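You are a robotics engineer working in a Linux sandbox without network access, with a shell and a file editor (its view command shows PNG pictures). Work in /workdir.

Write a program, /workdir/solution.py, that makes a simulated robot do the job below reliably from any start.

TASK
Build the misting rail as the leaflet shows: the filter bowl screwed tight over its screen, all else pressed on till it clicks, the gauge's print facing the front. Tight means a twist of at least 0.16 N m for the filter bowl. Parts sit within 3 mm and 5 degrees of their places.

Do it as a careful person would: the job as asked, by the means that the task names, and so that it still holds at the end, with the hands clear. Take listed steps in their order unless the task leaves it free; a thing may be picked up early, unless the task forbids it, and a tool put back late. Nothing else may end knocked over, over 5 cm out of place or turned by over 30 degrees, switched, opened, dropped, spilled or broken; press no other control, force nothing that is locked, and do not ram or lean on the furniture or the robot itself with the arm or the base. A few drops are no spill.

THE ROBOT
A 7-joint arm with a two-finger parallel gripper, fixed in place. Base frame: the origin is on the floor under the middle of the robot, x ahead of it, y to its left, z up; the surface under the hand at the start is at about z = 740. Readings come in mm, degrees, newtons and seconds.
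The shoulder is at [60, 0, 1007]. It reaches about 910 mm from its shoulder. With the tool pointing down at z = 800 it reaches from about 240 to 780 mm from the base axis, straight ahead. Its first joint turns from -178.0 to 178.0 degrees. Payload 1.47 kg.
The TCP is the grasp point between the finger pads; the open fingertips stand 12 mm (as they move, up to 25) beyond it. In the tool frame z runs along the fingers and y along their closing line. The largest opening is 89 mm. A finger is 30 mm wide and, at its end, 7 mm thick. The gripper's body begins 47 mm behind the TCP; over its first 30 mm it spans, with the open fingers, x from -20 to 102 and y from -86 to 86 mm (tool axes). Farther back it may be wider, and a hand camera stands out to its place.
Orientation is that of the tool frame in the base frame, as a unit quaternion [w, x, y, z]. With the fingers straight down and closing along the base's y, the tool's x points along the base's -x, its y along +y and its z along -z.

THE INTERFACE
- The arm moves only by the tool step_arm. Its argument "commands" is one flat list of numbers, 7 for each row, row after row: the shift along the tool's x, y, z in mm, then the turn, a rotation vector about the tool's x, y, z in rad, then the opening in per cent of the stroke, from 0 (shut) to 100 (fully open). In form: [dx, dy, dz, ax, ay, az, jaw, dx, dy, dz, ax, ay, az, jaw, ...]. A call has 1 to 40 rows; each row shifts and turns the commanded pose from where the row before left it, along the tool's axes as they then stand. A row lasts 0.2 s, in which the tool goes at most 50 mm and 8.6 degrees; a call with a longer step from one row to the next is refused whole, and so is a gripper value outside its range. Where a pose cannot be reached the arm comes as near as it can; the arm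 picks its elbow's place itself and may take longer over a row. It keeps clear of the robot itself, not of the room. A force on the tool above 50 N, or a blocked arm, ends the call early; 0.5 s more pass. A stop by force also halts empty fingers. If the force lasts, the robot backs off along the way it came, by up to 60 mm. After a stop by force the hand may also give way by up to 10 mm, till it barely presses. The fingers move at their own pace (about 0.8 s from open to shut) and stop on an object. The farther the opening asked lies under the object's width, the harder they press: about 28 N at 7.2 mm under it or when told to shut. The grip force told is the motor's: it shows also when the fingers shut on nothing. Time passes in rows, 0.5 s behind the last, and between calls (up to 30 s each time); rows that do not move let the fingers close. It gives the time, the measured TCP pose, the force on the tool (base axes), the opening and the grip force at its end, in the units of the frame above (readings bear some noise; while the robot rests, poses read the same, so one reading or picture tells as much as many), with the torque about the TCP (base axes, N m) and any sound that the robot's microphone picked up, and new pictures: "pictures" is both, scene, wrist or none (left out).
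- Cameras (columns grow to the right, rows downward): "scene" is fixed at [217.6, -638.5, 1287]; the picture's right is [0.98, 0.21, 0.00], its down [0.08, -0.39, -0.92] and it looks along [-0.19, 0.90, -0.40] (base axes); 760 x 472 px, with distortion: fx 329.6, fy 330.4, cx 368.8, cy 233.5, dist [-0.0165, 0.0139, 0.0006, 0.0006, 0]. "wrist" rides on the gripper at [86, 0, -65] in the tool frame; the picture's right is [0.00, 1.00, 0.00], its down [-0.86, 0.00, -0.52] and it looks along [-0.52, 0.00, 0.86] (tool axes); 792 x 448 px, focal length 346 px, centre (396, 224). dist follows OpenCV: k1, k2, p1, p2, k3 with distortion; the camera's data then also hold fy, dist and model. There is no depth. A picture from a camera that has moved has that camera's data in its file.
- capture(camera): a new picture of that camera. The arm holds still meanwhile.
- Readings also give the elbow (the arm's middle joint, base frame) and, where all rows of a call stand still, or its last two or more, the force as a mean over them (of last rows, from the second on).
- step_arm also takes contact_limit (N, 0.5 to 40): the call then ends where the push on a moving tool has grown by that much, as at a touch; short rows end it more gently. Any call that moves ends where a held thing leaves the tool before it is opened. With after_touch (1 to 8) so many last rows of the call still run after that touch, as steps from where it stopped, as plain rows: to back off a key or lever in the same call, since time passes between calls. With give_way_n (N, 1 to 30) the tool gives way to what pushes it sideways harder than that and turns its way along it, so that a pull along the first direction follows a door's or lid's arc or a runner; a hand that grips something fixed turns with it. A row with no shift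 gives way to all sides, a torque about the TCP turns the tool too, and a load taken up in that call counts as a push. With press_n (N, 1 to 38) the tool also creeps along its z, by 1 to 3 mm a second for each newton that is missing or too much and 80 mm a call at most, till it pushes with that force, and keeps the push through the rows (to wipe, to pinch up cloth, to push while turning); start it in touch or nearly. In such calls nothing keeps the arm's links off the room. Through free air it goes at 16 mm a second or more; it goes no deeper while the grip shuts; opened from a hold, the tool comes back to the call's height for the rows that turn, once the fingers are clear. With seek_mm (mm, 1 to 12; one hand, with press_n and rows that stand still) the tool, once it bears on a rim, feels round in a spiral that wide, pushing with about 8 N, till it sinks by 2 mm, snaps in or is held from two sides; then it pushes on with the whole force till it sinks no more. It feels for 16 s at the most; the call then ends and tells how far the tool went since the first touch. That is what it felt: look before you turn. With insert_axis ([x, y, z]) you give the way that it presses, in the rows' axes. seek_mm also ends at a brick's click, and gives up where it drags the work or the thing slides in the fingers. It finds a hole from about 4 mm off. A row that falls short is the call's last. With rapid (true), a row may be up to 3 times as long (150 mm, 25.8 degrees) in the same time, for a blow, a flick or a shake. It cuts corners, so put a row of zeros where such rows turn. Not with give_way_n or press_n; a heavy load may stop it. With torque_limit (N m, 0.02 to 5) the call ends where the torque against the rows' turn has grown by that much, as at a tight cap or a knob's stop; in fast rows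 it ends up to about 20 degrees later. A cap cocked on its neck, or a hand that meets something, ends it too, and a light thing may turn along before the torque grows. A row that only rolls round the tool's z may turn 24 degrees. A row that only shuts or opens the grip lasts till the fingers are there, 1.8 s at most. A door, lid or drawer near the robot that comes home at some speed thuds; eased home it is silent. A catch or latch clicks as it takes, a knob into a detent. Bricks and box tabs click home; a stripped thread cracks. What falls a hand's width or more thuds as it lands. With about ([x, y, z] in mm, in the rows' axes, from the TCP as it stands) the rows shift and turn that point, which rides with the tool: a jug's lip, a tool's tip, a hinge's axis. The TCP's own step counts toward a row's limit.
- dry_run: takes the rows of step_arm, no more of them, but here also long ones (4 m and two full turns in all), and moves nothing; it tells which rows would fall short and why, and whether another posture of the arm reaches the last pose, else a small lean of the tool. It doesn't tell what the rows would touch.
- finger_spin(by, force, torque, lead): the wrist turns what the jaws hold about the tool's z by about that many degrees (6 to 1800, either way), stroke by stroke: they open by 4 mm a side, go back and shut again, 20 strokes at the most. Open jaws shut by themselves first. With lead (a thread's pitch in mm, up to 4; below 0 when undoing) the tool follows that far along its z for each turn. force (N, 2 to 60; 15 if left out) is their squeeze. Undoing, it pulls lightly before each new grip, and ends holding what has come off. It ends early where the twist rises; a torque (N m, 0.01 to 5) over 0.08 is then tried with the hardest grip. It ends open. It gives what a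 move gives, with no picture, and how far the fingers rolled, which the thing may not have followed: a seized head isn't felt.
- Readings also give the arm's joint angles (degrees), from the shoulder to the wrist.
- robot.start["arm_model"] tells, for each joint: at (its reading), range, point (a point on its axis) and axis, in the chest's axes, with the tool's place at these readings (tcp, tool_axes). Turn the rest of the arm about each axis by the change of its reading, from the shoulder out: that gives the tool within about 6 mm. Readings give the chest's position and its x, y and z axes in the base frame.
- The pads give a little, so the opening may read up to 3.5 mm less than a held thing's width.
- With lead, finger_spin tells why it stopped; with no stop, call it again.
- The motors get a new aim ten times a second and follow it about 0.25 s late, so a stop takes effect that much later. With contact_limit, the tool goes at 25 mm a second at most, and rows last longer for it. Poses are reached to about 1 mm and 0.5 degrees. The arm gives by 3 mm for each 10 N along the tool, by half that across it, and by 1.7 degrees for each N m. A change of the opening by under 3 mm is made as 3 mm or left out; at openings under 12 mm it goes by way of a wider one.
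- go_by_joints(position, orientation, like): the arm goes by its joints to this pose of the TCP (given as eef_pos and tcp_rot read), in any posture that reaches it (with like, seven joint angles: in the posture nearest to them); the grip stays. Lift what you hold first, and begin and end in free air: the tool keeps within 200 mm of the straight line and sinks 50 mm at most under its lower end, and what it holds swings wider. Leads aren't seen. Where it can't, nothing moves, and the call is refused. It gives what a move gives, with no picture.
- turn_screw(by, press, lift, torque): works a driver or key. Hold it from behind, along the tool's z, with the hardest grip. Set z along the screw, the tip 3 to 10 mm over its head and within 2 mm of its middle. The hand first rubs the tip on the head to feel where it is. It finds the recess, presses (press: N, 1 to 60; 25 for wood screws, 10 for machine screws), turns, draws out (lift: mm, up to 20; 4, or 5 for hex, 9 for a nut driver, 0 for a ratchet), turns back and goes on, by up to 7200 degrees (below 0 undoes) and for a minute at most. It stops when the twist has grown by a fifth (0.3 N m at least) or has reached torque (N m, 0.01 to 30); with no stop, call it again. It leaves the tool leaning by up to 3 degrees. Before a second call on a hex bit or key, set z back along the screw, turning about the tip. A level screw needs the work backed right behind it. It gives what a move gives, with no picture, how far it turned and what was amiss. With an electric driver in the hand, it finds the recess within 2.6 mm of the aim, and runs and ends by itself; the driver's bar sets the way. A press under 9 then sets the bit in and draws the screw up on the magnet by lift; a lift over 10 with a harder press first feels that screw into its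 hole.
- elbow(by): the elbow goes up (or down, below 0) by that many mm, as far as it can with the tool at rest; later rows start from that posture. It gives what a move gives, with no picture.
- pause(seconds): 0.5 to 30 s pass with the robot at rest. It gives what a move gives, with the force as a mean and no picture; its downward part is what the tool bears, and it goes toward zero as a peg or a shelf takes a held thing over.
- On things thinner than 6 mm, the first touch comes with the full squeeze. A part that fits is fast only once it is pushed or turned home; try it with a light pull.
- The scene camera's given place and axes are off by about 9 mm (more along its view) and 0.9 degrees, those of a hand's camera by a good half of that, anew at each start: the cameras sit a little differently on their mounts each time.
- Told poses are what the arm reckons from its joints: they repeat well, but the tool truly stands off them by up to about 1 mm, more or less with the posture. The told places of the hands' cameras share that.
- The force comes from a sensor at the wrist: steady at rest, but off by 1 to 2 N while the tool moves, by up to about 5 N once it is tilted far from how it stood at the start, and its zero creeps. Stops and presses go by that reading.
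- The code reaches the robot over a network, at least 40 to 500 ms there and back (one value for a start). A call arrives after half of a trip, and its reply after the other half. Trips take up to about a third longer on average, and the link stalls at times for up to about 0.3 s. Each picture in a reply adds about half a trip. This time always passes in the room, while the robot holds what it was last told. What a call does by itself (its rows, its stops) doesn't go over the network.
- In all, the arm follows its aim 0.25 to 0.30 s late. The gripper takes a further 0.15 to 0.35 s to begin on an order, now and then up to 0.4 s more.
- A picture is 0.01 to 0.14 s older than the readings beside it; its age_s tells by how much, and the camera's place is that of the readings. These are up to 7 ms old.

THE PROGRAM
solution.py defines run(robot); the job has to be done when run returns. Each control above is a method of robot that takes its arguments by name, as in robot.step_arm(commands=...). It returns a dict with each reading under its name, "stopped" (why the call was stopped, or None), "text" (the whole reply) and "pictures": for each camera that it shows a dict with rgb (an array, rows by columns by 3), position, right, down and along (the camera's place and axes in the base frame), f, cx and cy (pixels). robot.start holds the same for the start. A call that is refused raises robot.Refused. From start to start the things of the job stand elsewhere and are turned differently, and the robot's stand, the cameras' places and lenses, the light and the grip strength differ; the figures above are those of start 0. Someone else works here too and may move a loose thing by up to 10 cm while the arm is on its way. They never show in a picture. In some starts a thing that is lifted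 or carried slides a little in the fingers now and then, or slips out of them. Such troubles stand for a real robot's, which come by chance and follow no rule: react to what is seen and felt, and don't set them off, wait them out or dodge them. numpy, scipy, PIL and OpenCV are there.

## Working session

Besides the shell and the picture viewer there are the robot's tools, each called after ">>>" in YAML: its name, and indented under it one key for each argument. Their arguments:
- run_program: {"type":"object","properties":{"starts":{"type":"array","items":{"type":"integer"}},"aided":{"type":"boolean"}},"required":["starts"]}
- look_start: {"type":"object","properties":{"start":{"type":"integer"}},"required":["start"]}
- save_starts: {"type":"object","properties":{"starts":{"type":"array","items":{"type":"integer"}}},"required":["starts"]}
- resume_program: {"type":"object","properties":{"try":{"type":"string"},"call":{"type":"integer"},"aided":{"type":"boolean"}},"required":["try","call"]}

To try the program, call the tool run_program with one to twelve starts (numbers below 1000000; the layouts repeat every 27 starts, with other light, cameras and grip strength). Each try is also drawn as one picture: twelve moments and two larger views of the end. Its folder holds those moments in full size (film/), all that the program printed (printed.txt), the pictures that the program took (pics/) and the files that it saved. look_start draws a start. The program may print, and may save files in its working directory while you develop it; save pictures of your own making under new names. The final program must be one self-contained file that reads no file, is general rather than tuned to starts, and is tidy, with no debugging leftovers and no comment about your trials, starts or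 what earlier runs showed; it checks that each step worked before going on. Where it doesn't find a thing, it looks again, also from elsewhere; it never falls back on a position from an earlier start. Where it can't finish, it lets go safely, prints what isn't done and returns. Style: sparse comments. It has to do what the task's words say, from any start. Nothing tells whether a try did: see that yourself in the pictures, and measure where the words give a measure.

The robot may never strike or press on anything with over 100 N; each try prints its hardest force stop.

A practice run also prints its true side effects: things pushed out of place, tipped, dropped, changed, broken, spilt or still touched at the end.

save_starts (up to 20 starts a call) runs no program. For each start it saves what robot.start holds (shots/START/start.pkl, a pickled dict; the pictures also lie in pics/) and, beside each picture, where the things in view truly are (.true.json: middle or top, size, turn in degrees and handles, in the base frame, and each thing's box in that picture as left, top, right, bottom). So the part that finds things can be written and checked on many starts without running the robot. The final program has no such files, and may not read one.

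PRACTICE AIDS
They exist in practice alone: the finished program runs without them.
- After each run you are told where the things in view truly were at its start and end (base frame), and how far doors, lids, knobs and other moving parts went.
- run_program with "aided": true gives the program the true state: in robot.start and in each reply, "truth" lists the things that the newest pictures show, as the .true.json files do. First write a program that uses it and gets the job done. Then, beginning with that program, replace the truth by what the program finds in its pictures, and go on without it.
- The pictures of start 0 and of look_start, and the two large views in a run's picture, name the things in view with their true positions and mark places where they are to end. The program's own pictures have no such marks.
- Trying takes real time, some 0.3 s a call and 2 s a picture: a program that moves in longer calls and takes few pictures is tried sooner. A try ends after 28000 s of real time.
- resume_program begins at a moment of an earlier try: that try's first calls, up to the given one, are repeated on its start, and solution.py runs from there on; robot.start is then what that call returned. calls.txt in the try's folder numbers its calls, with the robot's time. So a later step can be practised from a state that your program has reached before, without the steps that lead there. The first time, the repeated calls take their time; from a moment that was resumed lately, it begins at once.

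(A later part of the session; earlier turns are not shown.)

```bash
cd /workdir && cat src/7_job.py
```

```text
TIGHT, PITCH = 0.22, 2.0
SECTORS = ((-10, 110), (-25, 112))
# Where to feel for a pin: across the fingers' closing line, and along it.
PROBES = np.array([(0, 0), (2.5, 0), (-2.5, 0), (0, 2.2), (0, -2.2), (5, 0), (-5, 0),
                   (2.5, 2.2), (-2.5, -2.2), (2.5, -2.2), (-2.5, 2.2), (7.5, 0), (-7.5, 0)])


class Job:
    def __init__(self, robot):
        self.arm = Arm(robot)
        self.kin = self.arm.kin
        self.bench = Bench(self.kin)
        self.last_seen, self.rail_in_doubt, self.setbacks = None, False, 0

    # Looking

    def sweep(self, first, last):
        """Pictures of a sector of the bench, from above and then looking outwards."""
        stops = [(yaw, 490, 1190, 31) for yaw in np.arange(first, last + 1, 30.0)]
        stops += [(yaw, 560, 1250, 56) for yaw in np.arange(last - 8, first - 1, -16.0)]
        views = []
        for yaw, radius, height, lean in stops:
            rot = tool_frame(yaw, lean)
            pos = [*self.kin.shoulder[:2], height] + radius * heading(yaw) - rot @ CAMERA_AT
            with contextlib.suppress(Trouble):
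                self.arm.travel(self.kin.solve(pos[None], rot[None])[0][0], self.bench.solids())
                views.append(self.arm.look())
        return views

    def look_at(self, targets, distance, solids):
        """A picture of each target, steeply from above and each from another side."""
        views = []
        for target in targets:
            joints, cost, rots, sights = self.arm.viewpoints(target, distance, solids)
            cost = cost + 20 * np.maximum(sights[:, 2] + 0.85, 0) + norm(joints - self.arm.joints) / 300
            cost += sum(2 * np.maximum(rots[:, :, 1] @ view.tool_rot[:, 1] + 0.3, 0) for view in views)
            for goal in joints[cost.argsort()[:4]]:
                with contextlib.suppress(Trouble):
                    self.arm.travel(goal, solids)
                    views.append(self.arm.look())
                    break
        return views

    def survey(self):
        arm, bench, views, close = self.arm, self.bench, [], []
        low_things = column(BENCH * UP, 2000, 125)
        arm.open(STROKE)
        for sector, stations in zip(SECTORS, ((1, 4, 2), (3, 0, 5))):
            views += self.sweep(*sector)
            arm.camera.balance(views)
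            bench.leaflets = find_leaflets(views)
            if rough := find_rail(views, bench.leaflets):
                close += self.look_at([rough.stations[i].foot for i in stations], 260, bench.leaflets + [low_things])
                bench.rail = align_rail(close, rough, rough.stations, 17, calibrate=True) if close else None
            if bench.rail:
                break
        else:
            raise Trouble('the manifold was not found')
        bench.leaflets = find_leaflets(views) or bench.leaflets
        if strip := find_strip(views, bench.blocks()):
            close += self.look_at(np.array(strip.pegs[::3]) + 50 * UP, 290, bench.leaflets + [low_things])
        bench.adopt(bench.candidates(views + close, bench.rail.origin, 750))
        bench.chart(views + close)
        close += self.look_at([bench.rail.stations[i].foot for i in (5, 0, 3)], 165, bench.solids())
        bench.rail = align_rail(close, bench.rail, bench.rail.stations, 5, calibrate=True) or bench.rail
        if bench.missing():
            views += close + self.sweep(*SECTORS[1])
            bench.adopt(bench.candidates(views, bench.rail.origin, 750))
            bench.chart(views)

    def locate_rail(self):
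        bench = self.bench
        marks = [bench.mark(station) for station in range(len(STATIONS))]
        for distance, reach in ((200, 10), (300, 20)):
            views = self.look_at([marks[1].middle, marks[4].middle], distance, bench.solids())
            rail = align_rail(views, bench.rail, marks, reach) if views else None
            if rail:
                bench.rail, self.rail_in_doubt = rail, False
                return
        raise Trouble('the manifold is not where it was')

    def examine(self, part, merit):
        """A closer look at what may be a lost part; gives its merit and its pose."""
        bench, height = self.bench, max(SHAPES[kind].length for kind in self.bench.missing()) + PEG_FOOT - BENCH
        spot = np.array([*part.middle[:2], RAIL_TOP if part.lowest > RAIL_TOP - 1 else BENCH])
        views = self.look_at([part.middle] * 3, 140 + height, bench.solids() + [column(spot, 100, height)])
        if len(views) < 2:
            return merit, part
        poses = [part, *rests(part.kind, spot, unusual=True)]
        merit, seen = best_rest(views, poses, 20, bench.fixed() + bench.loose, anyhow=True)
        return merit - bench.doubt(part) / 2, seen

    def follow_up(self, views, centre, radius, spots=None):
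        """Examines the likeliest places where the views may show a lost part."""
        bench = self.bench
        for merit, part in bench.candidates(views, centre, radius, unusual=True, spots=spots)[:4]:
            if merit > 0.24 and bench.wants(merit, part):
                bench.adopt([self.examine(part, merit)], least=max(0.42 - 0.02 * self.setbacks, 0.34))
                if bench.wants(0.0, part):
                    bench.doubted.append(part)

    def search(self, kind):
        """Looks for a part that is lost, first near where it was last and then everywhere."""
        bench = self.bench
        if kind in bench.missing() and self.last_seen is not None:
            self.make_room(STROKE)
            centre = np.array([*self.last_seen[:2], BENCH])
            views = self.look_at([centre] * 3, 330, bench.solids() + [column(centre, 160, 125)])
            self.follow_up(views, centre, 260)
            if kind in bench.missing():
                self.follow_up(views, centre, 140, bench.all_spots(centre))
        for sector in SECTORS:
            if kind in bench.missing():
                self.make_room(STROKE)
                self.follow_up(self.sweep(*sector), bench.rail.origin, 900)

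    def find(self, kind):
        """The loose part of this kind that is easiest to take."""
        bench = self.bench
        self.search(kind)
        parts = [part for part in bench.loose if part.kind == kind]
        if not parts:
            raise Trouble(f'the {kind} was not found')
        ways = holds(kind)
        return min(parts, key=lambda part: grasp_costs(self.kin, part, ways, bench.obstacles(part))[0].min())

    def replace(self, part, seen):
        self.bench.loose[self.bench.loose.index(part)] = seen
        return seen

    def lose(self, part, why):
        self.bench.loose.remove(part)
        raise Trouble(f'the {part.kind} {why}', part.middle)

    def miss(self, part, why='is not where it was seen'):
        self.bench.doubted.append(part)
        self.lose(part, why)

    def confirm(self, part, slack):
        """The part as seen from just above it, and whether that is much as expected."""
        merit, seen = sight(self.arm.look(), part, 14, self.bench.fixed())
        if merit < 0.28:
            self.miss(part)
        if part.kind == 'filter screen' and seen.axis @ part.axis < 0:
            seen = seen.nudged(0.0, 180 * UP)  # Its two ends are alike.
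        near = norm(seen.middle - part.middle) < slack and norm(turn_between(seen.rot, part.rot)) < 2 * slack
        return self.replace(part, seen), near

    def inspect_gauge(self, gauge):
        views = self.look_at([gauge.middle] * 2, 170, self.bench.solids())
        merit, seen = best_rest(views, [gauge], 12, self.bench.fixed())
        if merit < 0.28:
            self.miss(gauge)
        return self.replace(gauge, read_dial(views, seen))

    # Handling

    def make_room(self, opening):
        """Sets the fingers' opening where they touch nothing in doing so."""
        arm = self.arm
        swept = np.vstack([hand_spheres(width) for width in np.linspace(arm.opening, opening, 4)])
        if abs(opening - arm.opening) > 1.5 and self.kin.gaps(arm.joints[None], swept, self.bench.solids())[0] < 4:
            self.rise()
        arm.open(opening)

    def approach(self, above, opening):
        self.make_room(opening)
        self.arm.travel(above, self.bench.solids())

    def lower(self, pos, rot, slack):
        """Goes down onto a grasp; tells whether it got there."""
        arm = self.arm
        arm.home_in(pos + 0.7 * LIFT * way_out(rot), rot)
        if arm.feel(pos):
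            arm.glide(arm.pos + way_out(rot))
        return norm(arm.pos - pos) < slack

    def rise(self):
        self.arm.glide(self.arm.pos + LIFT * (UP if self.arm.held else way_out(self.arm.rot)), stride=8)

    def take(self, part, seat, keep_off=()):
        """Picks a part up; gives its hold, and where to set it down if it cannot go to its seat yet."""
        arm, bench = self.arm, self.bench
        if seat and part.kind == 'pressure gauge' and part.axis[2] > 0.9:
            part = self.inspect_gauge(part)
        for slack in (5, 5, 7, 9, 12):
            plan = bench.plan(part, seat, keep_off)
            if not plan or len(keep_off) > 3:
                self.dislodge(part, keep_off)
                continue
            hold, roll, above, stop = plan
            blockers = [other for other in bench.loose if other is not part
                        and np.isinf(grasp_costs(self.kin, part, [hold], [(other, np.inf)], roll[None])[0].min())]
            if blockers:
                self.move_aside(blockers[0], [self.corridor(part, above), *keep_off])
                continue
            self.approach(above, hold.width + SPARE)
            part, as_planned = self.confirm(part, slack)
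            if as_planned:
                break
        else:
            raise Trouble(f'no grasp of the {part.kind} was found')
        if not self.lower(*hold.tool_pose(part, roll), slack=3.5):
            bench.balked.append((part, arm.rot))
            self.lose(part, 'does not let the fingers round it')
        arm.shut()
        narrowest = min(hold.width, part.shape.grip[0], part.shape.length) if hold.skew else hold.width
        if not narrowest - 4 < arm.opening < hold.width + 3:
            arm.open(hold.width + SPARE)
            self.miss(part)
        bench.loose.remove(part)
        held = part.within(arm.pos, arm.rot)
        if not hold.skew:
            held = held.nudged([0, -held.middle[1], 0], np.degrees(np.cross(held.axis, held.axis * [1, 0, 1])))
        arm.held, arm.held_width = held, narrowest
        self.rise()
        return Hold(Part(part.kind, hold.part.foot, hold.part.rot @ roll.T), hold.width), stop

    def touch(self, pos, rot):
        """Sets the fingertips on something that is expected at this pose; gives the force at rest, or None."""
        self.arm.home_in(pos + 12 * UP, rot)
        zero = self.arm.force
        return zero if self.arm.feel(pos - 7 * UP, limit=3) else None

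    def clear_around(self, part, keep_off):
        """Moves aside the neighbour that most crowds the hand over a part."""
        gaps = {other: other.distance(part.middle + 80 * UP) for other in self.bench.loose if other is not part}
        if len(keep_off) > 2 or min(gaps.values(), default=np.inf) > 130:
            self.miss(part, 'cannot be taken where it was seen')
        self.move_aside(min(gaps, key=gaps.get), [column(part.middle - 30 * UP, 90, 120), *keep_off])

    def dislodge(self, part, keep_off):
        """Drags a part that the fingers cannot get round, which then has to be found anew."""
        arm, plan = self.arm, self.bench.plan_drag(part)
        if not plan:
            return self.clear_around(part, keep_off)
        above, pose, shift = plan
        self.bench.dragged.append((part, shift))
        self.approach(above, 0.0)
        zero = self.touch(*pose)
        if zero is not None:
            arm.bear(4, zero)
            arm.send(arm.rows_to(arm.pos + shift, arm.rot, 1.3), press_n=5, give_way_n=10,
                     insert_axis=(-UP @ arm.rot).tolist())
            arm.rest()
        self.rise()
        self.lose(part, 'had to be dragged clear')

    def corridor(self, part, joints):
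        """The space between a part and the wrist that reaches for it."""
        wrist = self.kin.forward(joints[None])[2][0, 5] - part.middle
        return Block(part.middle, turn(bearing(wrist) * UP), (-50, -90, -100), (norm(wrist[:2]) + 80, 90, 200))

    def move_aside(self, part, keep_off):
        self.set_down(*self.take(part, None, keep_off))

    def carry(self, hold, goal, rolls=ROLLS):
        """Brings the held part above a goal; gives the goal as rolled to suit the hand."""
        cost, above = grasp_costs(self.kin, goal, [hold], self.bench.obstacles(), rolls)
        cost = cost[0] + norm(above[0] - self.arm.joints) / 300
        if not np.isfinite(cost.min()):
            raise Trouble(f'the {goal.kind} cannot be brought to its place')
        self.arm.travel(above[0, cost.argmin()], self.bench.solids())
        return Part(goal.kind, goal.foot, goal.rot @ rolls[cost.argmin()])

    def free_shifts(self, shifts):
        """Those of the shifts that the tool can make without coming near anything."""
        arm = self.arm
        places = arm.pos + np.vstack([share * shifts for share in (0.35, 0.7, 1)])
        joints, cost = self.kin.solve(places, np.tile(arm.rot, (len(places), 1, 1)), arm.joints)
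        free = np.isfinite(cost) & (self.kin.gaps(joints, arm.spheres(), self.bench.solids()) > 4)
        return shifts[free.reshape(3, -1).all(0) | (norm(shifts) == 0)]

    def check_held(self):
        """Notes how the part sits in the fingers; where it seems to have slid, against two backgrounds."""
        arm, view = self.arm, self.arm.look()
        seen = sight_held([view], arm.held)
        if norm(seen.foot - arm.held.foot) > 2.5 or norm(seen.axis - arm.held.axis) > 0.08:
            shifts = [side * arm.rot[:, 1] + up * UP for up in (10, 40) for side in (30, -30, 18, -18)] + [40 * UP]
            for shift in self.free_shifts(np.array(shifts))[:1]:
                arm.glide(view.tool_pos + shift)
                seen = sight_held([view, arm.look()], arm.held)
                arm.glide(view.tool_pos)
        arm.held = seen
        return view

    def aim(self, goal, height):
        """Puts the held part right over the goal."""
        rot = goal.rot @ self.arm.held.rot.T
        self.arm.home_in(goal.foot + height * UP - rot @ self.arm.held.foot, rot)

    def let_go(self, zero):
        self.arm.bear(0.5, zero)
        self.arm.open(self.arm.opening + SPARE)
        self.rise()

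    def set_down(self, hold, stop):
        arm = self.arm
        stop = self.carry(hold, stop)
        if not hold.skew:
            self.check_held()
        self.aim(stop, 15)
        zero = arm.force
        arm.feel(arm.pos - 24 * UP, limit=3)
        self.bench.loose.append(resting(stop.kind, arm.held.carried(arm.pos, arm.rot).middle, stop.axis))
        self.let_go(zero)

    def put_back(self):
        """Sets down a part that is still held after a setback, from a little above if the fingers are in the way."""
        arm, bench = self.arm, self.bench
        hold, part = Hold(arm.held, arm.held_width), arm.held.carried(arm.pos, arm.rot)
        axes = (UP, *heading(np.arange(0.0, 360.0, 45.0)))
        for drop in (0, 4, 10, 20):
            stops = [resting(part.kind, spot, axis, BENCH + drop) for spot in bench.free_spots(part) for axis in axes]
            costs = [grasp_costs(self.kin, stop, [hold], bench.obstacles())[0].min() + 4 * (stop.axis[2] < 0.5)
                     for stop in stops]
            if np.isfinite(min(costs, default=np.inf)):
                return self.set_down(hold, stops[np.argmin(costs)])
        raise Trouble(f'there is nowhere to set the {part.kind} down')

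    # Fitting

    def side_views(self, view, thing, neighbours):
        """Places near the tool's own from which the held part and the neighbours hide least of a thing."""
        arm, closing = self.arm, self.arm.rot[:, 1]
        steps = np.array(list(itertools.product(range(-40, 41, 10), (-25, 0, 25))))
        held = arm.held.carried(arm.pos, arm.rot)

        def cost(shift):
            screens = [held] + [part.nudged(-shift) for part in neighbours]
            return norm(shift) / 200 + abs(shift @ closing) / 200 - outline(view, thing.nudged(-shift), screens)[2]
        shifts = self.free_shifts(steps @ np.array([np.cross(closing, UP), closing]))
        return [arm.pos + shift for shift in sorted(shifts, key=cost)]

    def sight_support(self, station):
        """Where the thing that takes the held part stands, against where it was expected."""
        arm, support, offsets = self.arm, self.bench.mark(station), []
        neighbours = [part for part in self.bench.fitted() if 10 < norm((part.foot - support.foot)[:2]) < 110]
        view = self.check_held()
        for pos in self.side_views(view, support, neighbours)[:3]:
            if norm(pos - arm.pos) > 3:
                arm.glide(pos)
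                view = self.check_held()
            screens = [arm.held.carried(view.tool_pos, view.tool_rot)] + neighbours
            merit, shift = match(view, support, 6, screens)
            if merit and merit > 0.3:
                offset = settle([view], slid(view, support, shift), (3, 2, 1.5), screens).foot - support.foot
                # A large offset counts only once a second view bears it out.
                if any(norm(offset - other) < 1.5 for other in [0.0, *offsets]):
                    return offset, view
                offsets.append(offset)
        if not offsets and self.setbacks < 2:
            raise Trouble('the place on the manifold cannot be seen')
        return np.zeros(3), view

    def height_over(self, seat):
        return self.arm.held.carried(self.arm.pos, self.arm.rot).foot[2] - seat.foot[2]

    def caught(self, zero):
        """Whether the held part is on a pin, which keeps it from going to either side."""
        self.arm.bear(0, zero)
        return all(self.arm.hemmed_in(side * self.arm.rot[:, 1], zero) for side in (1, -1))

    def probe(self, seat, clear, place):
        """Lowers the held part a little beside its seat; gives the force at rest and the height where it stops."""
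        arm, closing = self.arm, self.arm.rot[:, 1]
        self.aim(seat.nudged(place @ np.array([np.cross(closing, UP), closing])), clear)
        zero = arm.force
        arm.feel(arm.pos - (clear + 6) * UP, limit=3)
        arm.bear(5, zero, lambda: self.height_over(seat) < -7)
        return zero, self.height_over(seat)

    def seat_held(self, seat, clear):
        """Lowers the held part onto its pin, feeling round for it if need be; gives the force at rest."""
        arm, heights = self.arm, []
        sitting, plainly = (7.3, 1.5) if 'bowl' in seat.kind else (4.5, 2.5)
        for place in PROBES:
            zero, height = self.probe(seat, clear, place)
            if height < -7:
                break
            heights.append(height)
            if -3 < height < max(sitting, max(heights) - plainly) or (height < clear - 2.5 and self.caught(zero)):
                return zero
            if arm.feel(arm.pos + (clear - height) * UP, limit=6):
                # It does not lift off, so it has taken hold.
                arm.bear(5, zero)
                return zero
            # Where the part went plainly deeper than here, it was on the pin.
            if min(heights) < height - plainly:
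                return self.probe(seat, clear, PROBES[np.argmin(heights)])[0]
        raise Trouble(f'the {seat.kind} does not go onto its place')

    def press_home(self, zero, force, depth):
        """Presses till a click, by that depth at most, and then a little on; tells whether there was one."""
        arm = self.arm
        clicks, lowest = arm.clicks, arm.pos[2] - depth
        arm.bear(force, zero, lambda: arm.clicks > clicks or arm.pos[2] < lowest)
        if arm.clicks > clicks:
            lowest = arm.pos[2] - 3
            arm.bear(16, zero, lambda: (arm.force - zero)[2] > 15 or arm.pos[2] < lowest)
        return arm.clicks > clicks

    def press_on_top(self, part):
        """Presses a part home with the shut fingers."""
        arm, clicks = self.arm, self.arm.clicks
        ways = [touch_hold(part.kind, lean, -7.5 * np.sign(lean), abs(lean) / 5) for lean in (0, 15, -15, 30, -30)]
        cost, above, pose = self.bench.plan_touch(part, ways, [part.foot + part.shape.length * UP])
        if np.isinf(cost):
            return False
        self.approach(above, 0.0)
        zero = self.touch(*pose)
        if zero is not None:
            self.press_home(zero, 36, 10)
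            arm.nudge(15 * UP)
        self.rise()
        return arm.clicks > clicks

    def spin(self, **how):
        """Turns what the fingers hold; tells whether that ended at the torque asked for."""
        reply = self.arm.call('finger_spin', force=15, **how)
        self.arm.jaw = 100 * self.arm.opening / STROKE
        return 'torque asked' in str(reply['stopped'])

    def screw_tight(self, seat, zero):
        """Screws the bowl down from where it rests on its thread; tells whether it is tight and home."""
        arm = self.arm
        off_centre, arm.held = norm((arm.pos - seat.foot)[:2]), None
        if off_centre > 2.5 or norm(arm.rot[:2, 2]) > 0.04:
            arm.bear(0.5, zero)
            arm.open(arm.opening + 2 * SPARE)
            arm.home_in(seat.foot + 46 * UP, tool_frame(bearing(arm.rot[:, 0])))
        # A thread that binds at once is crossed.
        crossed = self.spin(by=400, torque=TIGHT, lead=PITCH)
        if crossed:
            self.spin(by=-580, lead=-PITCH)
        tight = not crossed and any(self.spin(by=700, torque=TIGHT, lead=PITCH) for _ in range(4))
        arm.open(seat.shape.grip[0] + SPARE)
        self.rise()
        return tight

    def fit(self, hold):
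        arm, bench = self.arm, self.bench
        kind, station, _ = STEPS[bench.done]
        seat, support = bench.seat(bench.done), bench.top(station)
        clear = support.foot[2] + support.shape.length - seat.foot[2] + 5
        raised = max(clear + 12 - LIFT, 0) * UP
        keyed = kind == 'pressure gauge'
        seat = self.carry(hold, seat.nudged(raised), ROLLS[:1] if keyed else ROLLS).nudged(-raised)
        self.rail_in_doubt = True
        offset, view = self.sight_support(station)
        if keyed:
            pose = view.tool_pos, view.tool_rot
            arm.held = read_dial([view], arm.held.carried(*pose), roughly_known=True).within(*pose)
        seat, clicks = seat.nudged(offset), arm.clicks
        zero = self.seat_held(seat, clear)
        if kind == 'filter bowl':
            home = self.screw_tight(seat, zero)
        elif kind == 'filter screen':
            self.press_home(zero, 9, self.height_over(seat) + 4)
            home = self.height_over(seat) < 7
            self.let_go(zero)
        else:
            home = arm.clicks > clicks or self.press_home(zero, 30, max(self.height_over(seat), 2) + 4)
            if not home and (arm.force - zero)[2] < 6:
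                raise Trouble(f'the {kind} slid off its place')
            self.let_go(zero)
        bench.loose.append(seat)
        if not home and ('filter' in kind or not self.press_on_top(seat)):
            raise Trouble(f'the {kind} did not go home')
        bench.loose.remove(seat)
        self.rail_in_doubt = False
        bench.done += 1

    def draw_rail_nearer(self):
        """Slides the manifold till the hand can stand straight over the filter head."""
        arm, bench = self.arm, self.bench
        reach = self.kin.reach_down(RAIL_TOP + 110)
        if self.kin.radius(bench.rail.stations[0].foot) < reach - 3:
            return
        shift, blockers, area = bench.plan_slide(reach - 12)
        for part in blockers:
            self.move_aside(part, [area])
        rail, width = bench.rail, 42.0
        hand, options = hand_spheres(width + 2 * SPARE, width), []
        others = [solid for solid in bench.solids() if solid not in rail.solids]
        for along, way, lean in itertools.product(range(-100, 121, 20), (0, 180), (0, -15, 15, -30, 30)):
            rot = tool_frame(rail.pose[2] + way, lean)
            pos = rail.origin + along * rail.rot[:, 0] - (23 - 0.25 * abs(lean)) * UP - fingertip(width) * rot[:, 2]
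            poses = np.array([pos + LIFT * UP, pos, pos + shift / 2, pos + shift, pos + shift + LIFT * UP])
            joints, cost = self.kin.solve(poses, np.tile(rot, (len(poses), 1, 1)))
            gap = clearance(*self.kin.spheres(joints, hand), others).min()
            cost = cost.max() + abs(along) / 10 + abs(lean) / 15 + crowding(gap - 4, np.inf)
            options.append((cost, joints[0], pos, rot))
        cost, above, pos, rot = min(options, key=lambda option: option[0])
        if np.isinf(cost):
            raise Trouble('the manifold cannot be gripped')
        self.approach(above, width + 2 * SPARE)
        zero = arm.force
        if not self.lower(pos, rot, slack=4):
            raise Trouble('the fingers did not get round the manifold')
        arm.shut()
        start = arm.pos
        if abs(arm.opening - width) < 6:
            for _ in range(3):
                if norm((start + shift - arm.pos)[:2]) > 3:
                    arm.glide(arm.pos + (start + shift - arm.pos) * [1, 1, 0], stride=4)
                    arm.bear(0, zero)
            bench.rail = Rail(*(rail.pose + (arm.pos - start) * [1, 1, 0]))
        arm.open(width + 2 * SPARE)
        self.rise()
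        self.locate_rail()
        if self.kin.radius(bench.rail.stations[0].foot) > reach - 3:
            raise Trouble('the filter head is still too far')

    def next_step(self):
        bench = self.bench
        if self.arm.held:
            self.put_back()
        if self.rail_in_doubt:
            self.locate_rail()
        if bench.done == 0:
            self.draw_rail_nearer()
        for _ in range(6):
            hold, stop = self.take(self.find(STEPS[bench.done][0]), bench.seat(bench.done))
            if stop is None:
                return self.fit(hold)
            self.set_down(hold, stop)
        raise Trouble('no grip was found in which to fit the part')

    @contextlib.contextmanager
    def attempt(self):
        """Lets a step fail, noting why, and where a part went missing."""
        try:
            yield
        except Trouble as trouble:
            print(f'Setback: {trouble}.')
            self.last_seen = self.last_seen if trouble.place is None else trouble.place

    def back_off(self):
        arm = self.arm
        arm.rest()
        if arm.pos[2] < RAIL_TOP + 180:
            arm.feel(arm.pos + LIFT * (UP if arm.held else way_out(arm.rot)), limit=12)

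    def withdraw(self):
        """Lets go of what may still be held, and takes the hand clear."""
        arm = self.arm
        with self.attempt():
            if arm.held:
                self.put_back()
        with self.attempt():
            if arm.held:
                zero = arm.force
                arm.feel(np.array([*arm.pos[:2], BENCH]), limit=3, stride=12)
                self.let_go(zero)
        for goal in arm.raised(arm.joints)[::-1]:
            with contextlib.suppress(Trouble):
                return arm.travel(goal, self.bench.solids())

    def build(self):
        bench = self.bench
        with self.attempt():
            self.survey()
        while bench.clutter and bench.done < len(STEPS) and self.setbacks < 10:
            done = bench.done
            with self.attempt():
                self.next_step()
            self.setbacks = 0 if bench.done > done else self.setbacks + 1
            if self.setbacks:
                with self.attempt():
                    self.back_off()


def run(robot):
    job = Job(robot)
    job.build()
    job.withdraw()
    left = [kind for kind, _, _ in STEPS[job.bench.done:]]
    print('Not fitted: ' + ', '.join(left) if left else 'The misting rail is built.')
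```

```bash
cd /workdir && awk '{print substr($0,1,230)}' runs/054_start249/log.txt | sed -n 1,140p
```

```text
[82] adopt  -> None [] 
[116] survey () -> None rail [660.1 231.4 266.8] mount [ 1.6  6.3 12.4 -0.1 -0.  -0.1] lf 2 spots 752 missing [] 26s
[116] plan_slide (696.00) -> ([-10. -10.   0.] () .)  
[140]   shut 42.0
[149]   bear 0: moved [-0.4 -0.3  0. ] F [ 0.1 -0.5  0.5] 6s
[153]   bear 0: moved [-0.2 -0.1  0.2] F [0.1 1.6 0.3] 2s
[160]   bear 0: moved [ 0.  -0.1  0.1] F [-0.3  1.5  0.3] 5s
[174] locate_rail () -> None [652.2 225.7 266.9] 
[174] plan (filter screen@[567.5 485.5 740. ] filter screen@[659.5 360.6 784. ] ()) -> (hold(30,w19,c1.8) . . None)  
[185] sight  -> (0.81 filter screen@[568.2 484.9 740. ]) #23 
[198]   shut 17.6
[206]   held #24 n1 m0.81 dmid(tool) [ 2.   0.2 -0.1] tip -0.6
[210]   held #25 n1 m0.80 dmid(tool) [-0.   0.1 -0. ] tip 0.0
[210] sight_support  -> ([-0.5 -0.2  0. ] .)  
[218]   feel True left [0.5 0.3 6.9] F [-0.   0.   0.2]
[221]   bear 5: moved [-0.4  0.2 -0.3] F [-1.2 -0.7  4.9] 3s
[221]   press from depth allowance 4.7
[224]   bear 9: moved [ 0.   0.  -0.1] F [-0.6 -1.1  9.1] 3s
[229]   LANDED filter screen lean 29 err x 0.0 y 0.1 z 1.0
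[229]   bear 0.5: moved [0. 0. 0.] F [0.8 0.3 1.3] 0s
[235] plan (filter bowl@[644.9 495.6 759.3]/[-0.99, -0.15, 0.0] filter bowl@[659.5 360.6 777. ] ()) -> (hold(-60,w38,c0.4) . . filter bowl@[540.  321.  759.3]/[0.0, 1.0, 0.0])  
[245] sight  -> (0.39 filter bowl@[645.4 495.4 759.3]/[-0.98, -0.17, 0.0]) #26 
[258]   shut 37.9
[266]   held #27 n1 m0.45 dmid(tool) [-0.5 -1.1 -0.6] tip 0.0
[277]   feel True left [0.  0.2 8.8] F [-0.4  0.2  0.3]
[277]   bear 0.5: moved [0. 0. 0.] F [-0.1 -0.2  0.3] 0s
[283] set_down  -> None filter bowl@[540.4 321.4 759.3]/[0.0, 1.0, 0.0] 
[283] plan (filter bowl@[540.4 321.4 759.3]/[0.0, 1.0, 0.0] filter bowl@[659.5 360.6 777. ] ()) -> (hold(60,w38,c0.4) . . filter bowl@[552. 264. 740.])  2s
[293] sight  -> (0.47 filter bowl@[536.6 321.1 759.3]/[0.02, 1.0, 0.0]) #28 
[307]   shut 37.2
[318]   held #29 n1 m0.42 dmid(tool) [-0.5 -0.9 -0.5] tip 0.0
[328]   feel True left [-0.4 -0.2 24.3] F [ 0.1 -0.1  1.4]
[336]   bear 0.5: moved [0. 0. 0.] F [-1.7 -1.2  1.3] 0s
[343] set_down  -> None filter bowl@[552.7 264.  740. ] 
[343] plan (filter bowl@[552.7 264.  740. ] filter bowl@[659.5 360.6 777. ] ()) -> (hold(0,w38,c0.4) . . None)  
[355] sight  -> (0.30 filter bowl@[550.1 262.2 740. ]) #30 
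[368]   shut 37.7
[376]   held #31 n1 m0.20 dmid(tool) [0. 0. 0.] tip 0.0
[381]   held #32 n1 m0.18 dmid(tool) [0. 0. 0.] tip 0.0
[381] sight_support  -> ([-0.7 -0.4  0. ] .)  
[387]   feel True left [ 0.5  0.  47.2] F [-0.5  0.   0.3]
[388]   bear 5: moved [0.  0.2 0. ] F [-0.4 -0.8  4. ] 2s
[390]   bear 0: moved [-0.6 -0.8  0.1] F [-0.1  0.1  0.9] 2s
[397] caught  -> False z 818.3 
[400]   feel False left [-0.1 -0.1  0.3] F [-0.2  0.1 -0.1]
[408]   feel True left [ 0.8  0.5 46.8] F [-0.4 -0.   0.2]
[412]   bear 5: moved [ 0.3  0.2 -0.1] F [ 0.4 -0.6  4.4] 3s
[413]   bear 0: moved [-0.9 -0.8  0.1] F [ 0.2 -0.4  1. ] 2s
[420] caught  -> False z 818.3 
[423]   feel False left [ 0.1  0.1 -0.6] F [-0.2  0.   0. ]
[431]   feel True left [-0.3 -0.2 47.5] F [-0.4 -0.1  0.2]
[435]   bear 5: moved [ 0.2  0.2 -0.1] F [-0.2 -0.2  4.8] 4s
[436]   bear 0: moved [-1.5 -0.3  0.3] F [ 0.1 -0.2  0.9] 2s
[443] caught  -> False z 818.2 
[446]   feel False left [-0.2 -0.2 -0.1] F [-0.3  0.  -0. ]
[455]   feel True left [ 0.3  0.2 48.2] F [-0.3 -0.1  0.5]
[458]   bear 5: moved [ 0.  -0.1 -0.1] F [-0.5 -0.   4.6] 3s
[460]   bear 0: moved [-1.2  0.  -0.2] F [ 0.2 -0.1  1.1] 2s
[466] caught  -> False z 818.2 
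[469]   feel False left [ 1.  -0.3 -0.3] F [-0.3 -0.1 -0.2]
[478]   feel True left [ 0.1  0.3 46.7] F [-0.3 -0.2  0.4]
[479]   bear 5: moved [0.2 0.2 0. ] F [-0.7 -0.8  3.9] 2s
[481]   bear 0: moved [-0.2 -1.   0. ] F [ 0.  -0.2  0.4] 2s
[488] caught  -> False z 818.4 
[490]   feel False left [0.1 0.4 0. ] F [-0.3  0.1 -0.2]
[499]   feel True left [ 0.1  0.  47.7] F [-0.1 -0.1  0.3]
[501]   bear 5: moved [0.3 0.1 0. ] F [-0.6 -0.7  4. ] 2s
[502]   bear 0: moved [-0.5 -0.9  0. ] F [0.  0.  0.9] 2s
[509] caught  -> False z 818.2 
[512]   feel False left [-0.3 -0.1  0. ] F [-0.3 -0.  -0.2]
[521]   feel True left [-0.2 -0.2 47.2] F [-0.3 -0.2  0.4]
[522]   bear 5: moved [ 0.3  0.3 -0.1] F [-0.9 -0.3  3.8] 2s
[524]   bear 0: moved [-0.9 -0.3  0. ] F [-0.2  0.1  0.8] 2s
[530] caught  -> False z 818.1 
[533]   feel False left [0.5 0.4 0.1] F [-0.1  0.1 -0.2]
[542]   feel True left [ 0.1  0.1 47.5] F [-0.1 -0.1  0.5]
[543]   bear 5: moved [0.2 0.1 0. ] F [-0.9 -0.6  4.1] 2s
[545]   bear 0: moved [-0.7 -1.   0.1] F [-0.2  0.1  0.7] 2s
[552] caught  -> False z 818.1 
[554]   feel False left [-0.3 -0.4  0. ] F [-0.   0.1 -0.3]
[564]   feel True left [-0.2 -0.5 46.7] F [-0.1 -0.2  0.2]
[565]   bear 5: moved [0.2 0.2 0. ] F [-1.  -0.7  4.2] 2s
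[567]   bear 0: moved [-0.4 -1.2  0.1] F [-0.1  0.   0.8] 2s
[574] caught  -> False z 818.2 
[576]   feel False left [ 0.1  0.  -0.1] F [-0.3 -0.1 -0.3]
[582]   feel True left [ 1.2 -0.3 47.1] F [-0.1 -0.   0.2]
[583]   bear 5: moved [0.  0.2 0. ] F [-0.2 -0.7  3.9] 2s
[585]   bear 0: moved [-0.5 -0.7  0. ] F [0.1 0.4 0.7] 2s
[591] caught  -> False z 818.2 
[594]   feel False left [ 0.2 -0.4 -0.4] F [-0.2 -0.1 -0.3]
[603]   feel True left [ 0.2 -0.1 47.4] F [-0.2 -0.4  0.3]
[605]   bear 5: moved [0.2 0.2 0. ] F [-0.8 -0.8  3.9] 2s
[606]   bear 0: moved [-0.2 -0.9  0. ] F [0.1 0.1 0.3] 2s
[613] caught  -> False z 818.4 
[616]   feel False left [0.  0.  0.2] F [-0.2 -0.2 -0.2]
[625]   feel True left [ 0.4  0.  46.8] F [-0.2 -0.3  0.4]
[626]   bear 5: moved [ 0.2  0.1 -0.1] F [-0.7 -0.5  4. ] 2s
[628]   bear 0: moved [-0.8  0.3  0.1] F [ 0.3 -0.   1. ] 2s
[635] caught  -> False z 818.3 
[638]   feel False left [-0.3  0.1 -0.3] F [-0.2 -0.1 -0.4]
[646]   feel True left [-0.1 -0.2 47.3] F [-0.2 -0.2  0.3]
[648]   bear 5: moved [ 0.2  0.2 -0.1] F [-0.8 -0.7  3.9] 2s
[650]   bear 0: moved [0.1 0.  0.1] F [ 0.  -0.1  0.8] 2s
[656] caught  -> False z 818.2 
[659]   feel False left [0.6 0.2 0.2] F [-0.2 -0.2 -0.3]
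>>> Setback: the filter bowl does not go onto its place.
[666]   feel False left [ 0.  -0.2 -0.9] F [-0.2 -0.  -0.3]
[671]   held #33 n1 m0.22 dmid(tool) [0. 0. 0.] tip 0.0
[681]   feel True left [ 0.2 -0.9  9.1] F [-0.3 -0.2  0.2]
[681]   bear 0.5: moved [0. 0. 0.] F [-0.3 -0.1  0.5] 0s
[687] set_down  -> None filter bowl@[552.6 262.9 740. ] 
[687] put_back () -> None  
[696] locate_rail () -> None [652.2 225.8 267. ] 
[696] plan (filter bowl@[552.6 262.9 740. ] filter bowl@[659.4 360.7 777. ] ()) -> (hold(0,w38,c0.4) . . None)  
[702] sight  -> (0.29 filter bowl@[552.9 264.1 740. ]) #36 
[716]   shut 37.7
[724]   held #37 n1 m0.21 dmid(tool) [0. 0. 0.] tip 0.0
[728]   held #38 n1 m0.21 dmid(tool) [0. 0. 0.] tip 0.0
[728] sight_support  -> ([-1. -0.  0.] .)  
[738]   feel True left [ 0.5  0.3 47. ] F [ 0.1 -0.1  0.1]
[740]   bear 5: moved [0.2 0.1 0. ] F [-0.8 -0.2  3.8] 2s
[742]   bear 0: moved [-1.3 -0.5  0. ] F [0.2 0.1 0.9] 2s
[749] caught  -> False z 818.3 
[752]   feel False left [ 0.2  0.4 -0.5] F [-0.1  0.  -0.3]
[760]   feel True left [ 0.6  0.2 46.9] F [ 0.2 -0.3  0.2]
[764]   bear 5: moved [0.3 0.1 0. ] F [-0.4 -0.   4.6] 3s
[765]   bear 0: moved [-0.3 -0.6  0. ] F [0.1 0.2 1.2] 2s
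[772] caught  -> False z 818.0 
[775]   feel False left [ 0.4  0.2 -0.7] F [ 0.1 -0.  -0.3]
[784]   feel True left [ 0.3 -0.1 47.5] F [-0.  -0.2  0.3]
[785]   bear 5: moved [0.2 0.1 0. ] F [-0.9 -0.7  3.8] 2s
[787]   bear 0: moved [-0.3 -0.7 -0.1] F [-0.   0.4  0.9] 2s
[794] caught  -> False z 817.7 
[796]   feel False left [ 0.1 -0.4 -0.2] F [ 0.1  0.  -0.3]
[805]   feel True left [ 0.4  0.1 46.8] F [ 0.  -0.1  0.3]
[808]   bear 5: moved [0.2 0.1 0. ] F [-0.4 -0.1  4.6] 3s
[810]   bear 0: moved [-0.6 -0.4  0. ] F [ 0.1 -0.1  1.1] 2s
[816] caught  -> False z 817.7 
[819]   feel False left [ 0.8  0.6 -0.4] F [ 0.1 -0.  -0.1]
[828]   feel True left [ 0.3  0.1 46.8] F [-0.  -0.1  0.4]
```

```bash
cd /workdir && cat dev/lv.py; cat dev/debug.py; ls runs/054_start249 | head -20
```

```text
exec(open('/workdir/dev/env.py').read())
def rundir(r): return sorted(glob.glob(f'/workdir/runs/*{r}'))[-1]
_C={}
def getview(r,i):
    d=rundir(r)
    if d not in _C: _C[d]=pickle.load(open(d+'/L.pkl','rb'))
    e=dict(_C[d][i]); w=dict(e['pictures']['wrist']); w['rgb']=cv2.imdecode(w['rgb'],1); e['pictures']={'wrist':w}
    cam=Camera(); cam.mount=e['dev']['mount'].copy(); cam.bench=e['dev']['bench']; v=View(e,cam); D=e['dev']
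    v.held=D['held'] and Part(*D['held']); v.loose=[Part(*p) for p in D['loose']]; v.who=D['who']
    b=Bench(None); b.rail=None if D['rail'] is None else Rail(*D['rail']); b.done=D['done']; b.loose=v.loose; v.b=b
    return v
def overlay(v,sc=1.0):
    im=cv2.resize((255*(v.rgb[...,::-1]/255.)**.8).astype(np.uint8),None,fx=sc,fy=sc,interpolation=cv2.INTER_CUBIC)
    P=v.loose+([v.held.carried(v.tool_pos,v.tool_rot)] if v.held else [])+([v.b.top(i) for i in range(7)] if v.b.rail else [])
    for p in P:
        if (p.middle-v.pose()[0])@v.pose()[1][:,2]<30: continue
        for u in (v.project(p.foot+outline(v,p,(),6)[0]@p.rot.T)+.5)*sc-.5: cv2.circle(im,(int(u[0]*8),int(u[1]*8)),6,(0,255,0),-1,cv2.LINE_AA,3)
    return im
if __name__=='__main__':
    r=sys.argv[1]; mode=sys.argv[2]; ims=[]
    for i in map(int,sys.argv[3:]):
        v=getview(r,i)
        ims.append(label(overlay(v,1.6)[:560,353:913].copy() if mode=='c' else overlay(v,.8),f"{i} {v.who[-2]}"))
    sheet(ims,min(len(ims),3))


import pickle as _pk, time as _tm, traceback as _tb
np.set_printoptions(precision=1, suppress=True, linewidth=200)
_LOG, _J = [], []
_F = open('log.txt', 'w')
def _say(*a): print(f"[{_J[0].arm.clock:.0f}]", *a, flush=True, file=_F)
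import builtins as _bi
def print(*a, **k):
    _bi.print(*a, **k)
    if 'file' not in k: _bi.print('>>>', *a, file=_F, flush=True)
def _fmt(x):
    if isinstance(x, Part): return f"{x.kind}@{x.foot.round(1)}" + ('' if x.axis[2] > .9999 else f"/{x.axis.round(2).tolist()}")
    if isinstance(x, Hold): return f"hold({'skew ' if x.skew else ''}{x.lean:.0f},w{x.width:.0f},c{x.cost:.1f})"
    if isinstance(x, (tuple, list)): return '(' + ' '.join(_fmt(y) for y in x) + ')'
    if isinstance(x, np.ndarray): return str(x.round(1)) if x.ndim == 1 and len(x) < 4 else '.'
    if isinstance(x, (float, np.floating)): return f"{x:.2f}"
    return str(x) if isinstance(x, (int, str, bool, np.bool_)) or x is None else '.'
_note = Arm.note
def _n(self, reply):
    self.clock = reply['clock']
    if _J and (reply.get('heard') or (reply.get('stopped') and 'changed by as much' not in reply['stopped'])): _say('   !', reply.get('heard'), reply.get('stopped'))
    if _J and self.held and reply['gripper_width'] < self.held_width - 6:
        _say('  LOST', self.held.kind, 'from', self.pos, 'at', np.array(reply['eef_pos']), [f.name for f in _tb.extract_stack()[-8:-1]], reply['text'][-300:].replace('\n', ' | '))
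    return _note(self, reply)
Arm.note = _n
_rest = Arm.rest
def _r(self, rows=2, **o):
    reply = _rest(self, rows, **o)
    if o.get('pictures'):
        e = {k: v for k, v in reply.items() if k != 'text'}; e['pictures'] = {'wrist': dict(reply['pictures']['wrist'])}
        e['pictures']['wrist']['rgb'] = cv2.imencode('.png', reply['pictures']['wrist']['rgb'])[1]
        h = self.held; b = _J[0].bench
        e['dev'] = dict(held=h and (h.kind, h.foot, h.rot), mount=self.camera.mount.copy(), bench=self.camera.bench, done=b.done, rail=b.rail and b.rail.pose,
                        loose=[(p.kind, p.foot, p.rot) for p in b.loose], who=[f.name for f in _tb.extract_stack()[-7:-1]])
        _LOG.append(e); self.npic = len(_LOG) - 1
        if h and reply.get('truth'):
            w = h.carried(self.pos, self.rot); T = reply['truth']; T = T['things'] if isinstance(T, dict) else T
            T = [t for t in T if t['name'] == h.kind]
            if T:
                t = min(T, key=lambda t: norm(np.array(t['centre']) - w.middle)); d = np.array(t['centre']) - w.middle
                _say(f"  TRUTH #{self.npic} {h.kind} d(tool) {d @ self.rot} dz {d[2]:.1f} tilt {t['tilt']} (thought {np.degrees(np.arccos(np.clip(w.axis[2], -1, 1))):.0f}) lean {Hold(h, 0).lean:.0f}")
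    return reply
Arm.rest = _r
def _trace(cls, name, args=True, after=None):
    f = getattr(cls, name) if cls else globals()[name]
    def g(*a, **k):
        t = _tm.process_time(); r = f(*a, **k); t = _tm.process_time() - t
        _say(name, _fmt(a[1:] if cls else a) if args else '', '->', _fmt(r), after(*a) if after else '', f"{t:.0f}s" if t > 2 else ''); return r
    setattr(cls, name, g) if cls else globals().__setitem__(name, g)
_trace(Job, 'survey', after=lambda j: f"rail {j.bench.rail.pose} mount {j.arm.camera.mount} lf {len(j.bench.leaflets)//2} spots {len(j.bench.spots)} missing {j.bench.missing()}")
_trace(Bench, 'plan'); _trace(Bench, 'plan_drag'); _trace(Job, 'touch'); _trace(Bench, 'plan_slide'); _trace(Job, 'locate_rail', after=lambda j: j.bench.rail.pose)
_trace(Bench, 'adopt', False, after=lambda b, *a: b.missing()); _trace(Job, 'examine', after=lambda *a: f'#{_J[0].arm.npic}')
_trace(None, 'sight', False, after=lambda *a: f"#{_J[0].arm.npic}")
_sh = sight_held
def sight_held(views, held):
    r = _sh(views, held); view = views[0]
    _say(f"  held #{_J[0].arm.npic} n{len(views)} m{rate([view], r.carried(view.tool_pos, view.tool_rot)):.2f} dmid(tool) {r.middle - held.middle} tip {Hold(r, 0).lean - Hold(held, 0).lean:.1f}"); return r
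_rd = read_dial
def read_dial(views, g, **k):
    r = _rd(views, g, **k); _say(f"  dial {bearing(r.rot[:, 0]):.1f} (was {bearing(g.rot[:, 0]):.1f})"); return r
_trace(Job, 'sight_support', False); _trace(Job, 'press_on_top', False); _trace(Job, 'screw_tight', False, after=lambda j, *a: j.arm.pos[2] - LIFT)
_trace(Job, 'set_down', False, after=lambda j, *a: _fmt(j.bench.loose[-1]))
_shut = Arm.shut
def _s(self): _shut(self); _say('  shut', self.opening)
Arm.shut = _s
_feel = Arm.feel
def _f(self, pos, *a, **k):
    r = _feel(self, pos, *a, **k)
    if r or norm(self.pos - pos) > 1.5 or self.held: _say('  feel', r, 'left', self.pos - pos, 'F', self.force)
    return r
Arm.feel = _f
_bear = Arm.bear
def _b(self, force, zero, *a):
    p, t = self.pos, self.clock; _bear(self, force, zero, *a)
    _say(f'  bear {force}: moved', self.pos - p, 'F', self.force - zero, f'{self.clock - t:.0f}s')
Arm.bear = _b
_trace(Job, 'caught', False, after=lambda j, *a: f"z {j.arm.held.carried(j.arm.pos, j.arm.rot).foot[2]:.1f}"); _trace(Job, 'put_back')
_seat = Job.seat_held
def _sd(self, seat, *a):
    r = _seat(self, seat, *a); self.aimed = seat; return r
Job.seat_held = _sd
_lg = Job.let_go
def _l(self, zero):
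    a = self.arm; _bear(a, .5, zero)
    if getattr(self, 'aimed', None) and a.held:
        d = a.held.carried(a.pos, a.rot).foot - self.aimed.foot; lv = np.cross(a.rot[:, 1], UP)
        _say(f"  LANDED {a.held.kind} lean {Hold(a.held, 0).lean:.0f} err x {d @ lv:.1f} y {d @ a.rot[:, 1]:.1f} z {d[2]:.1f}"); self.aimed = None
    _lg(self, zero)
Job.let_go = _l
_call = Arm.call
def _c(self, control, **a):
    z = self.pos[2]; r = _call(self, control, **a)
    if control == 'finger_spin': _say('  spin', a, f'z {z:.1f} -> {self.pos[2]:.1f}', {k: v for k, v in r.items() if k not in ('text', 'joint angles', 'chest axes', 'chest position', 'elbow', 'eef_pos', 'tcp_rot', 'truth', 'pictures', 'clock')})
    return r
Arm.call = _c
_ph = Job.press_home
def _p(self, zero, force, depth):
    _say(f'  press from depth allowance {depth:.1f}'); return _ph(self, zero, force, depth)
Job.press_home = _p
_gl = Arm.glide
def _g(self, pos, rot=None, stride=15.0):
    return _gl(self, pos, rot, stride)
Arm.glide = _g
_init = Job.__init__
class _R:
    def __init__(s, robot): s._r = robot; s.n = 0
    def __getattr__(s, name):
        f = getattr(s._r, name)
        if name in ('start', 'Refused'): return f
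        def g(**k):
            s.n += 1
            if s.n > 2500: raise KeyboardInterrupt
            try: return f(**k)
            except s._r.Refused as e:
                _say('  refusal', name, str(e)[:300], _J[0].arm.joints, np.array(k.get('like', 0))); raise
        return g
def _i(self, robot): _init(self, _R(robot)); _J[:] = [self]; _LOG.clear()
Job.__init__ = _i
_run = run
def run(robot):
    try: _run(robot)
    except BaseException: print(_tb.format_exc())
    finally:
        _pk.dump(_LOG, open('L.pkl', 'wb')); _say('END done', _J[0].bench.done, 'cpu', round(_tm.process_time()))
L.pkl
calls.txt
film
film.png
log.txt
pics
printed.txt
solution.py
```

```bash
cd /workdir && grep -nE "sight|held|Setback|plan|set_down|examine|adopt|shut|screw|spin" runs/054_start249/log.txt | awk '{print substr($0,1,200)}' | sed -n 18,90p; python3 dev/lv.py 054_start249 c 26 27 28 29 30 31 32 33 36
```

```text
31:[318]   held #29 n1 m0.42 dmid(tool) [-0.5 -0.9 -0.5] tip 0.0
34:[343] set_down  -> None filter bowl@[552.7 264.  740. ] 
35:[343] plan (filter bowl@[552.7 264.  740. ] filter bowl@[659.5 360.6 777. ] ()) -> (hold(0,w38,c0.4) . . None)  
36:[355] sight  -> (0.30 filter bowl@[550.1 262.2 740. ]) #30 
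37:[368]   shut 37.7
38:[376]   held #31 n1 m0.20 dmid(tool) [0. 0. 0.] tip 0.0
39:[381]   held #32 n1 m0.18 dmid(tool) [0. 0. 0.] tip 0.0
40:[381] sight_support  -> ([-0.7 -0.4  0. ] .)  
106:>>> Setback: the filter bowl does not go onto its place.
108:[671]   held #33 n1 m0.22 dmid(tool) [0. 0. 0.] tip 0.0
111:[687] set_down  -> None filter bowl@[552.6 262.9 740. ] 
114:[696] plan (filter bowl@[552.6 262.9 740. ] filter bowl@[659.4 360.7 777. ] ()) -> (hold(0,w38,c0.4) . . None)  
115:[702] sight  -> (0.29 filter bowl@[552.9 264.1 740. ]) #36 
116:[716]   shut 37.7
117:[724]   held #37 n1 m0.21 dmid(tool) [0. 0. 0.] tip 0.0
118:[728]   held #38 n1 m0.21 dmid(tool) [0. 0. 0.] tip 0.0
119:[728] sight_support  -> ([-1. -0.  0.] .)  
185:>>> Setback: the filter bowl does not go onto its place.
187:[1028]   held #39 n1 m0.22 dmid(tool) [0. 0. 0.] tip 0.0
190:[1042] set_down  -> None filter bowl@[552.4 264.5 740. ] 
193:[1050] plan (filter bowl@[552.4 264.5 740. ] filter bowl@[659.3 360.6 777. ] ()) -> (hold(0,w38,c0.4) . . None)  
194:[1056] sight  -> (0.30 filter bowl@[554.3 265.4 740. ]) #42 
195:[1070]   shut 37.7
196:[1078]   held #43 n1 m0.22 dmid(tool) [0. 0. 0.] tip 0.0
197:[1083]   held #44 n1 m0.21 dmid(tool) [0. 0. 0.] tip 0.0
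198:[1083] sight_support  -> ([-0.4  0.1  0. ] .)  
264:>>> Setback: the filter bowl does not go onto its place.
266:[1368]   held #45 n1 m0.21 dmid(tool) [0. 0. 0.] tip 0.0
269:[1385] set_down  -> None filter bowl@[504.3 -24.  740. ] 
272:[1397] plan (filter bowl@[504.3 -24.  740. ] filter bowl@[659.3 360.4 777. ] ()) -> (hold(0,w38,c0.4) . . None)  
273:[1404] sight  -> (0.26 filter bowl@[508.5 -27.4 740. ]) #48 
274:>>> Setback: the filter bowl is not where it was seen.
275:[1453] examine (filter bowl@[505.8 -25.4 794. ]/[0.0, 0.0, -1.0] 0.59) -> (0.60 filter bowl@[505.8 -25.5 794. ]/[0.0, 0.0, -1.0]) #54 4s
276:[1453] adopt  -> None [] 
277:[1453] plan (filter bowl@[505.8 -25.5 794. ]/[0.0, 0.0, -1.0] filter bowl@[659.3 360.4 777. ] ()) -> (hold(-120,w38,c0.4) . . filter bowl@[504.    3.  759.3]/[-0.0, -1.0, 0.0])  7s
278:[1473] sight  -> (0.62 filter bowl@[505.9 -26.6 794. ]/[0.0, 0.0, -1.0]) #55 
279:[1487]   shut 37.2
280:[1497]   held #56 n1 m0.58 dmid(tool) [1.  0.9 1.1] tip -0.0
283:[1513] set_down  -> None filter bowl@[503.8   2.4 759.3]/[-0.0, -1.0, 0.0] 
284:[1513] plan (filter bowl@[503.8   2.4 759.3]/[-0.0, -1.0, 0.0] filter bowl@[659.3 360.4 777. ] ()) -> (hold(-30,w38,c0.8) . . filter bowl@[552. 324. 740.])  
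285:[1523] sight  -> (0.48 filter bowl@[503.2   2.2 759.3]/[-0.0, -1.0, 0.0]) #57 
286:[1537]   shut 37.7
287:[1549]   held #58 n1 m0.52 dmid(tool) [0.7 0.9 0.8] tip -0.0
290:[1565] set_down  -> None filter bowl@[552.3 324.5 740. ] 
291:[1565] plan (filter bowl@[552.3 324.5 740. ] filter bowl@[659.3 360.4 777. ] ()) -> (hold(0,w38,c0.4) . . None)  
292:[1572] sight  -> (0.54 filter bowl@[552.2 323.6 740. ]) #59 
293:[1585]   shut 37.9
294:[1593]   held #60 n1 m0.54 dmid(tool) [0.  0.1 0. ] tip -0.0
295:[1597]   held #61 n1 m0.53 dmid(tool) [-0.1 -0.1 -0.1] tip -0.0
296:[1597] sight_support  -> ([-0.3 -0.7  0. ] .)  
299:[1632]   spin {'force': 15, 'by': 400, 'torque': 0.22, 'lead': 2.0} z 821.1 -> 818.5 {'stopped': None, 'ft_force': [0.5, 0.3, 0.0], 'mean force': [0.52, 0.35, 0.05], 'moment': [-0.04, 0.09, 0.01],
301:[1692]   spin {'force': 15, 'by': 700, 'torque': 0.22, 'lead': 2.0} z 818.5 -> 815.9 {'stopped': 'the twist at the wrist rose to the torque asked for', 'ft_force': [0.4, 0.0, 0.3], 'mean force': [
302:[1698] screw_tight  -> True 815.8 
303:[1698] plan (valve wheel@[550.8 160.6 740. ] valve wheel@[656.4 305.4 776. ] ()) -> (hold(0,w32,c1.3) . . None)  
304:[1708] sight  -> (0.61 valve wheel@[550.8 159.7 740. ]) #62 
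305:[1721]   shut 32.8
306:[1729]   held #63 n1 m0.52 dmid(tool) [-0.3  1.1 -0.3] tip 0.0
307:[1729] sight_support  -> ([ 0.  -0.1  0. ] .)  
317:[1772] plan (pressure gauge@[492.3 423.7 740. ] pressure gauge@[653.5 250.5 776. ] ()) -> (hold(0,w40,c0.8) . . None)  
318:[1780] sight  -> (0.67 pressure gauge@[492.1 423.8 740. ]) #66 
319:[1792]   shut 40.0
320:[1800]   held #67 n1 m0.51 dmid(tool) [-0.4  0.9 -0.4] tip 0.0
321:[1800] sight_support  -> ([-0.1  0.   0. ] .)  
331:[1834] plan (short riser@[459.3 150.  755. ] short riser@[648.7 158.6 776. ] ()) -> (hold(0,w16,c1.9) . . None)  
332:[1845] sight  -> (0.64 short riser@[458.9 149.5 755. ]) #68 
333:[1858]   shut 15.5
334:[1865]   held #69 n1 m0.57 dmid(tool) [-0.  -0.6 -0. ] tip 0.0
335:[1865] sight_support  -> ([-0.1  0.3  0. ] .)  
344:[1898] plan (short riser@[459.1 193.8 755. ] short riser@[646.5 116.7 776. ] ()) -> (hold(15,w16,c1.9) . . None)  
345:[1907] sight  -> (0.57 short riser@[458.9 193.3 755. ]) #70 
346:[1920]   shut 16.0
347:[1930]   held #71 n1 m0.44 dmid(tool) [0.2 0.4 0.2] tip -0.0
348:[1934]   held #72 n1 m0.48 dmid(tool) [-0.1 -0.2 -0. ] tip -0.0
```

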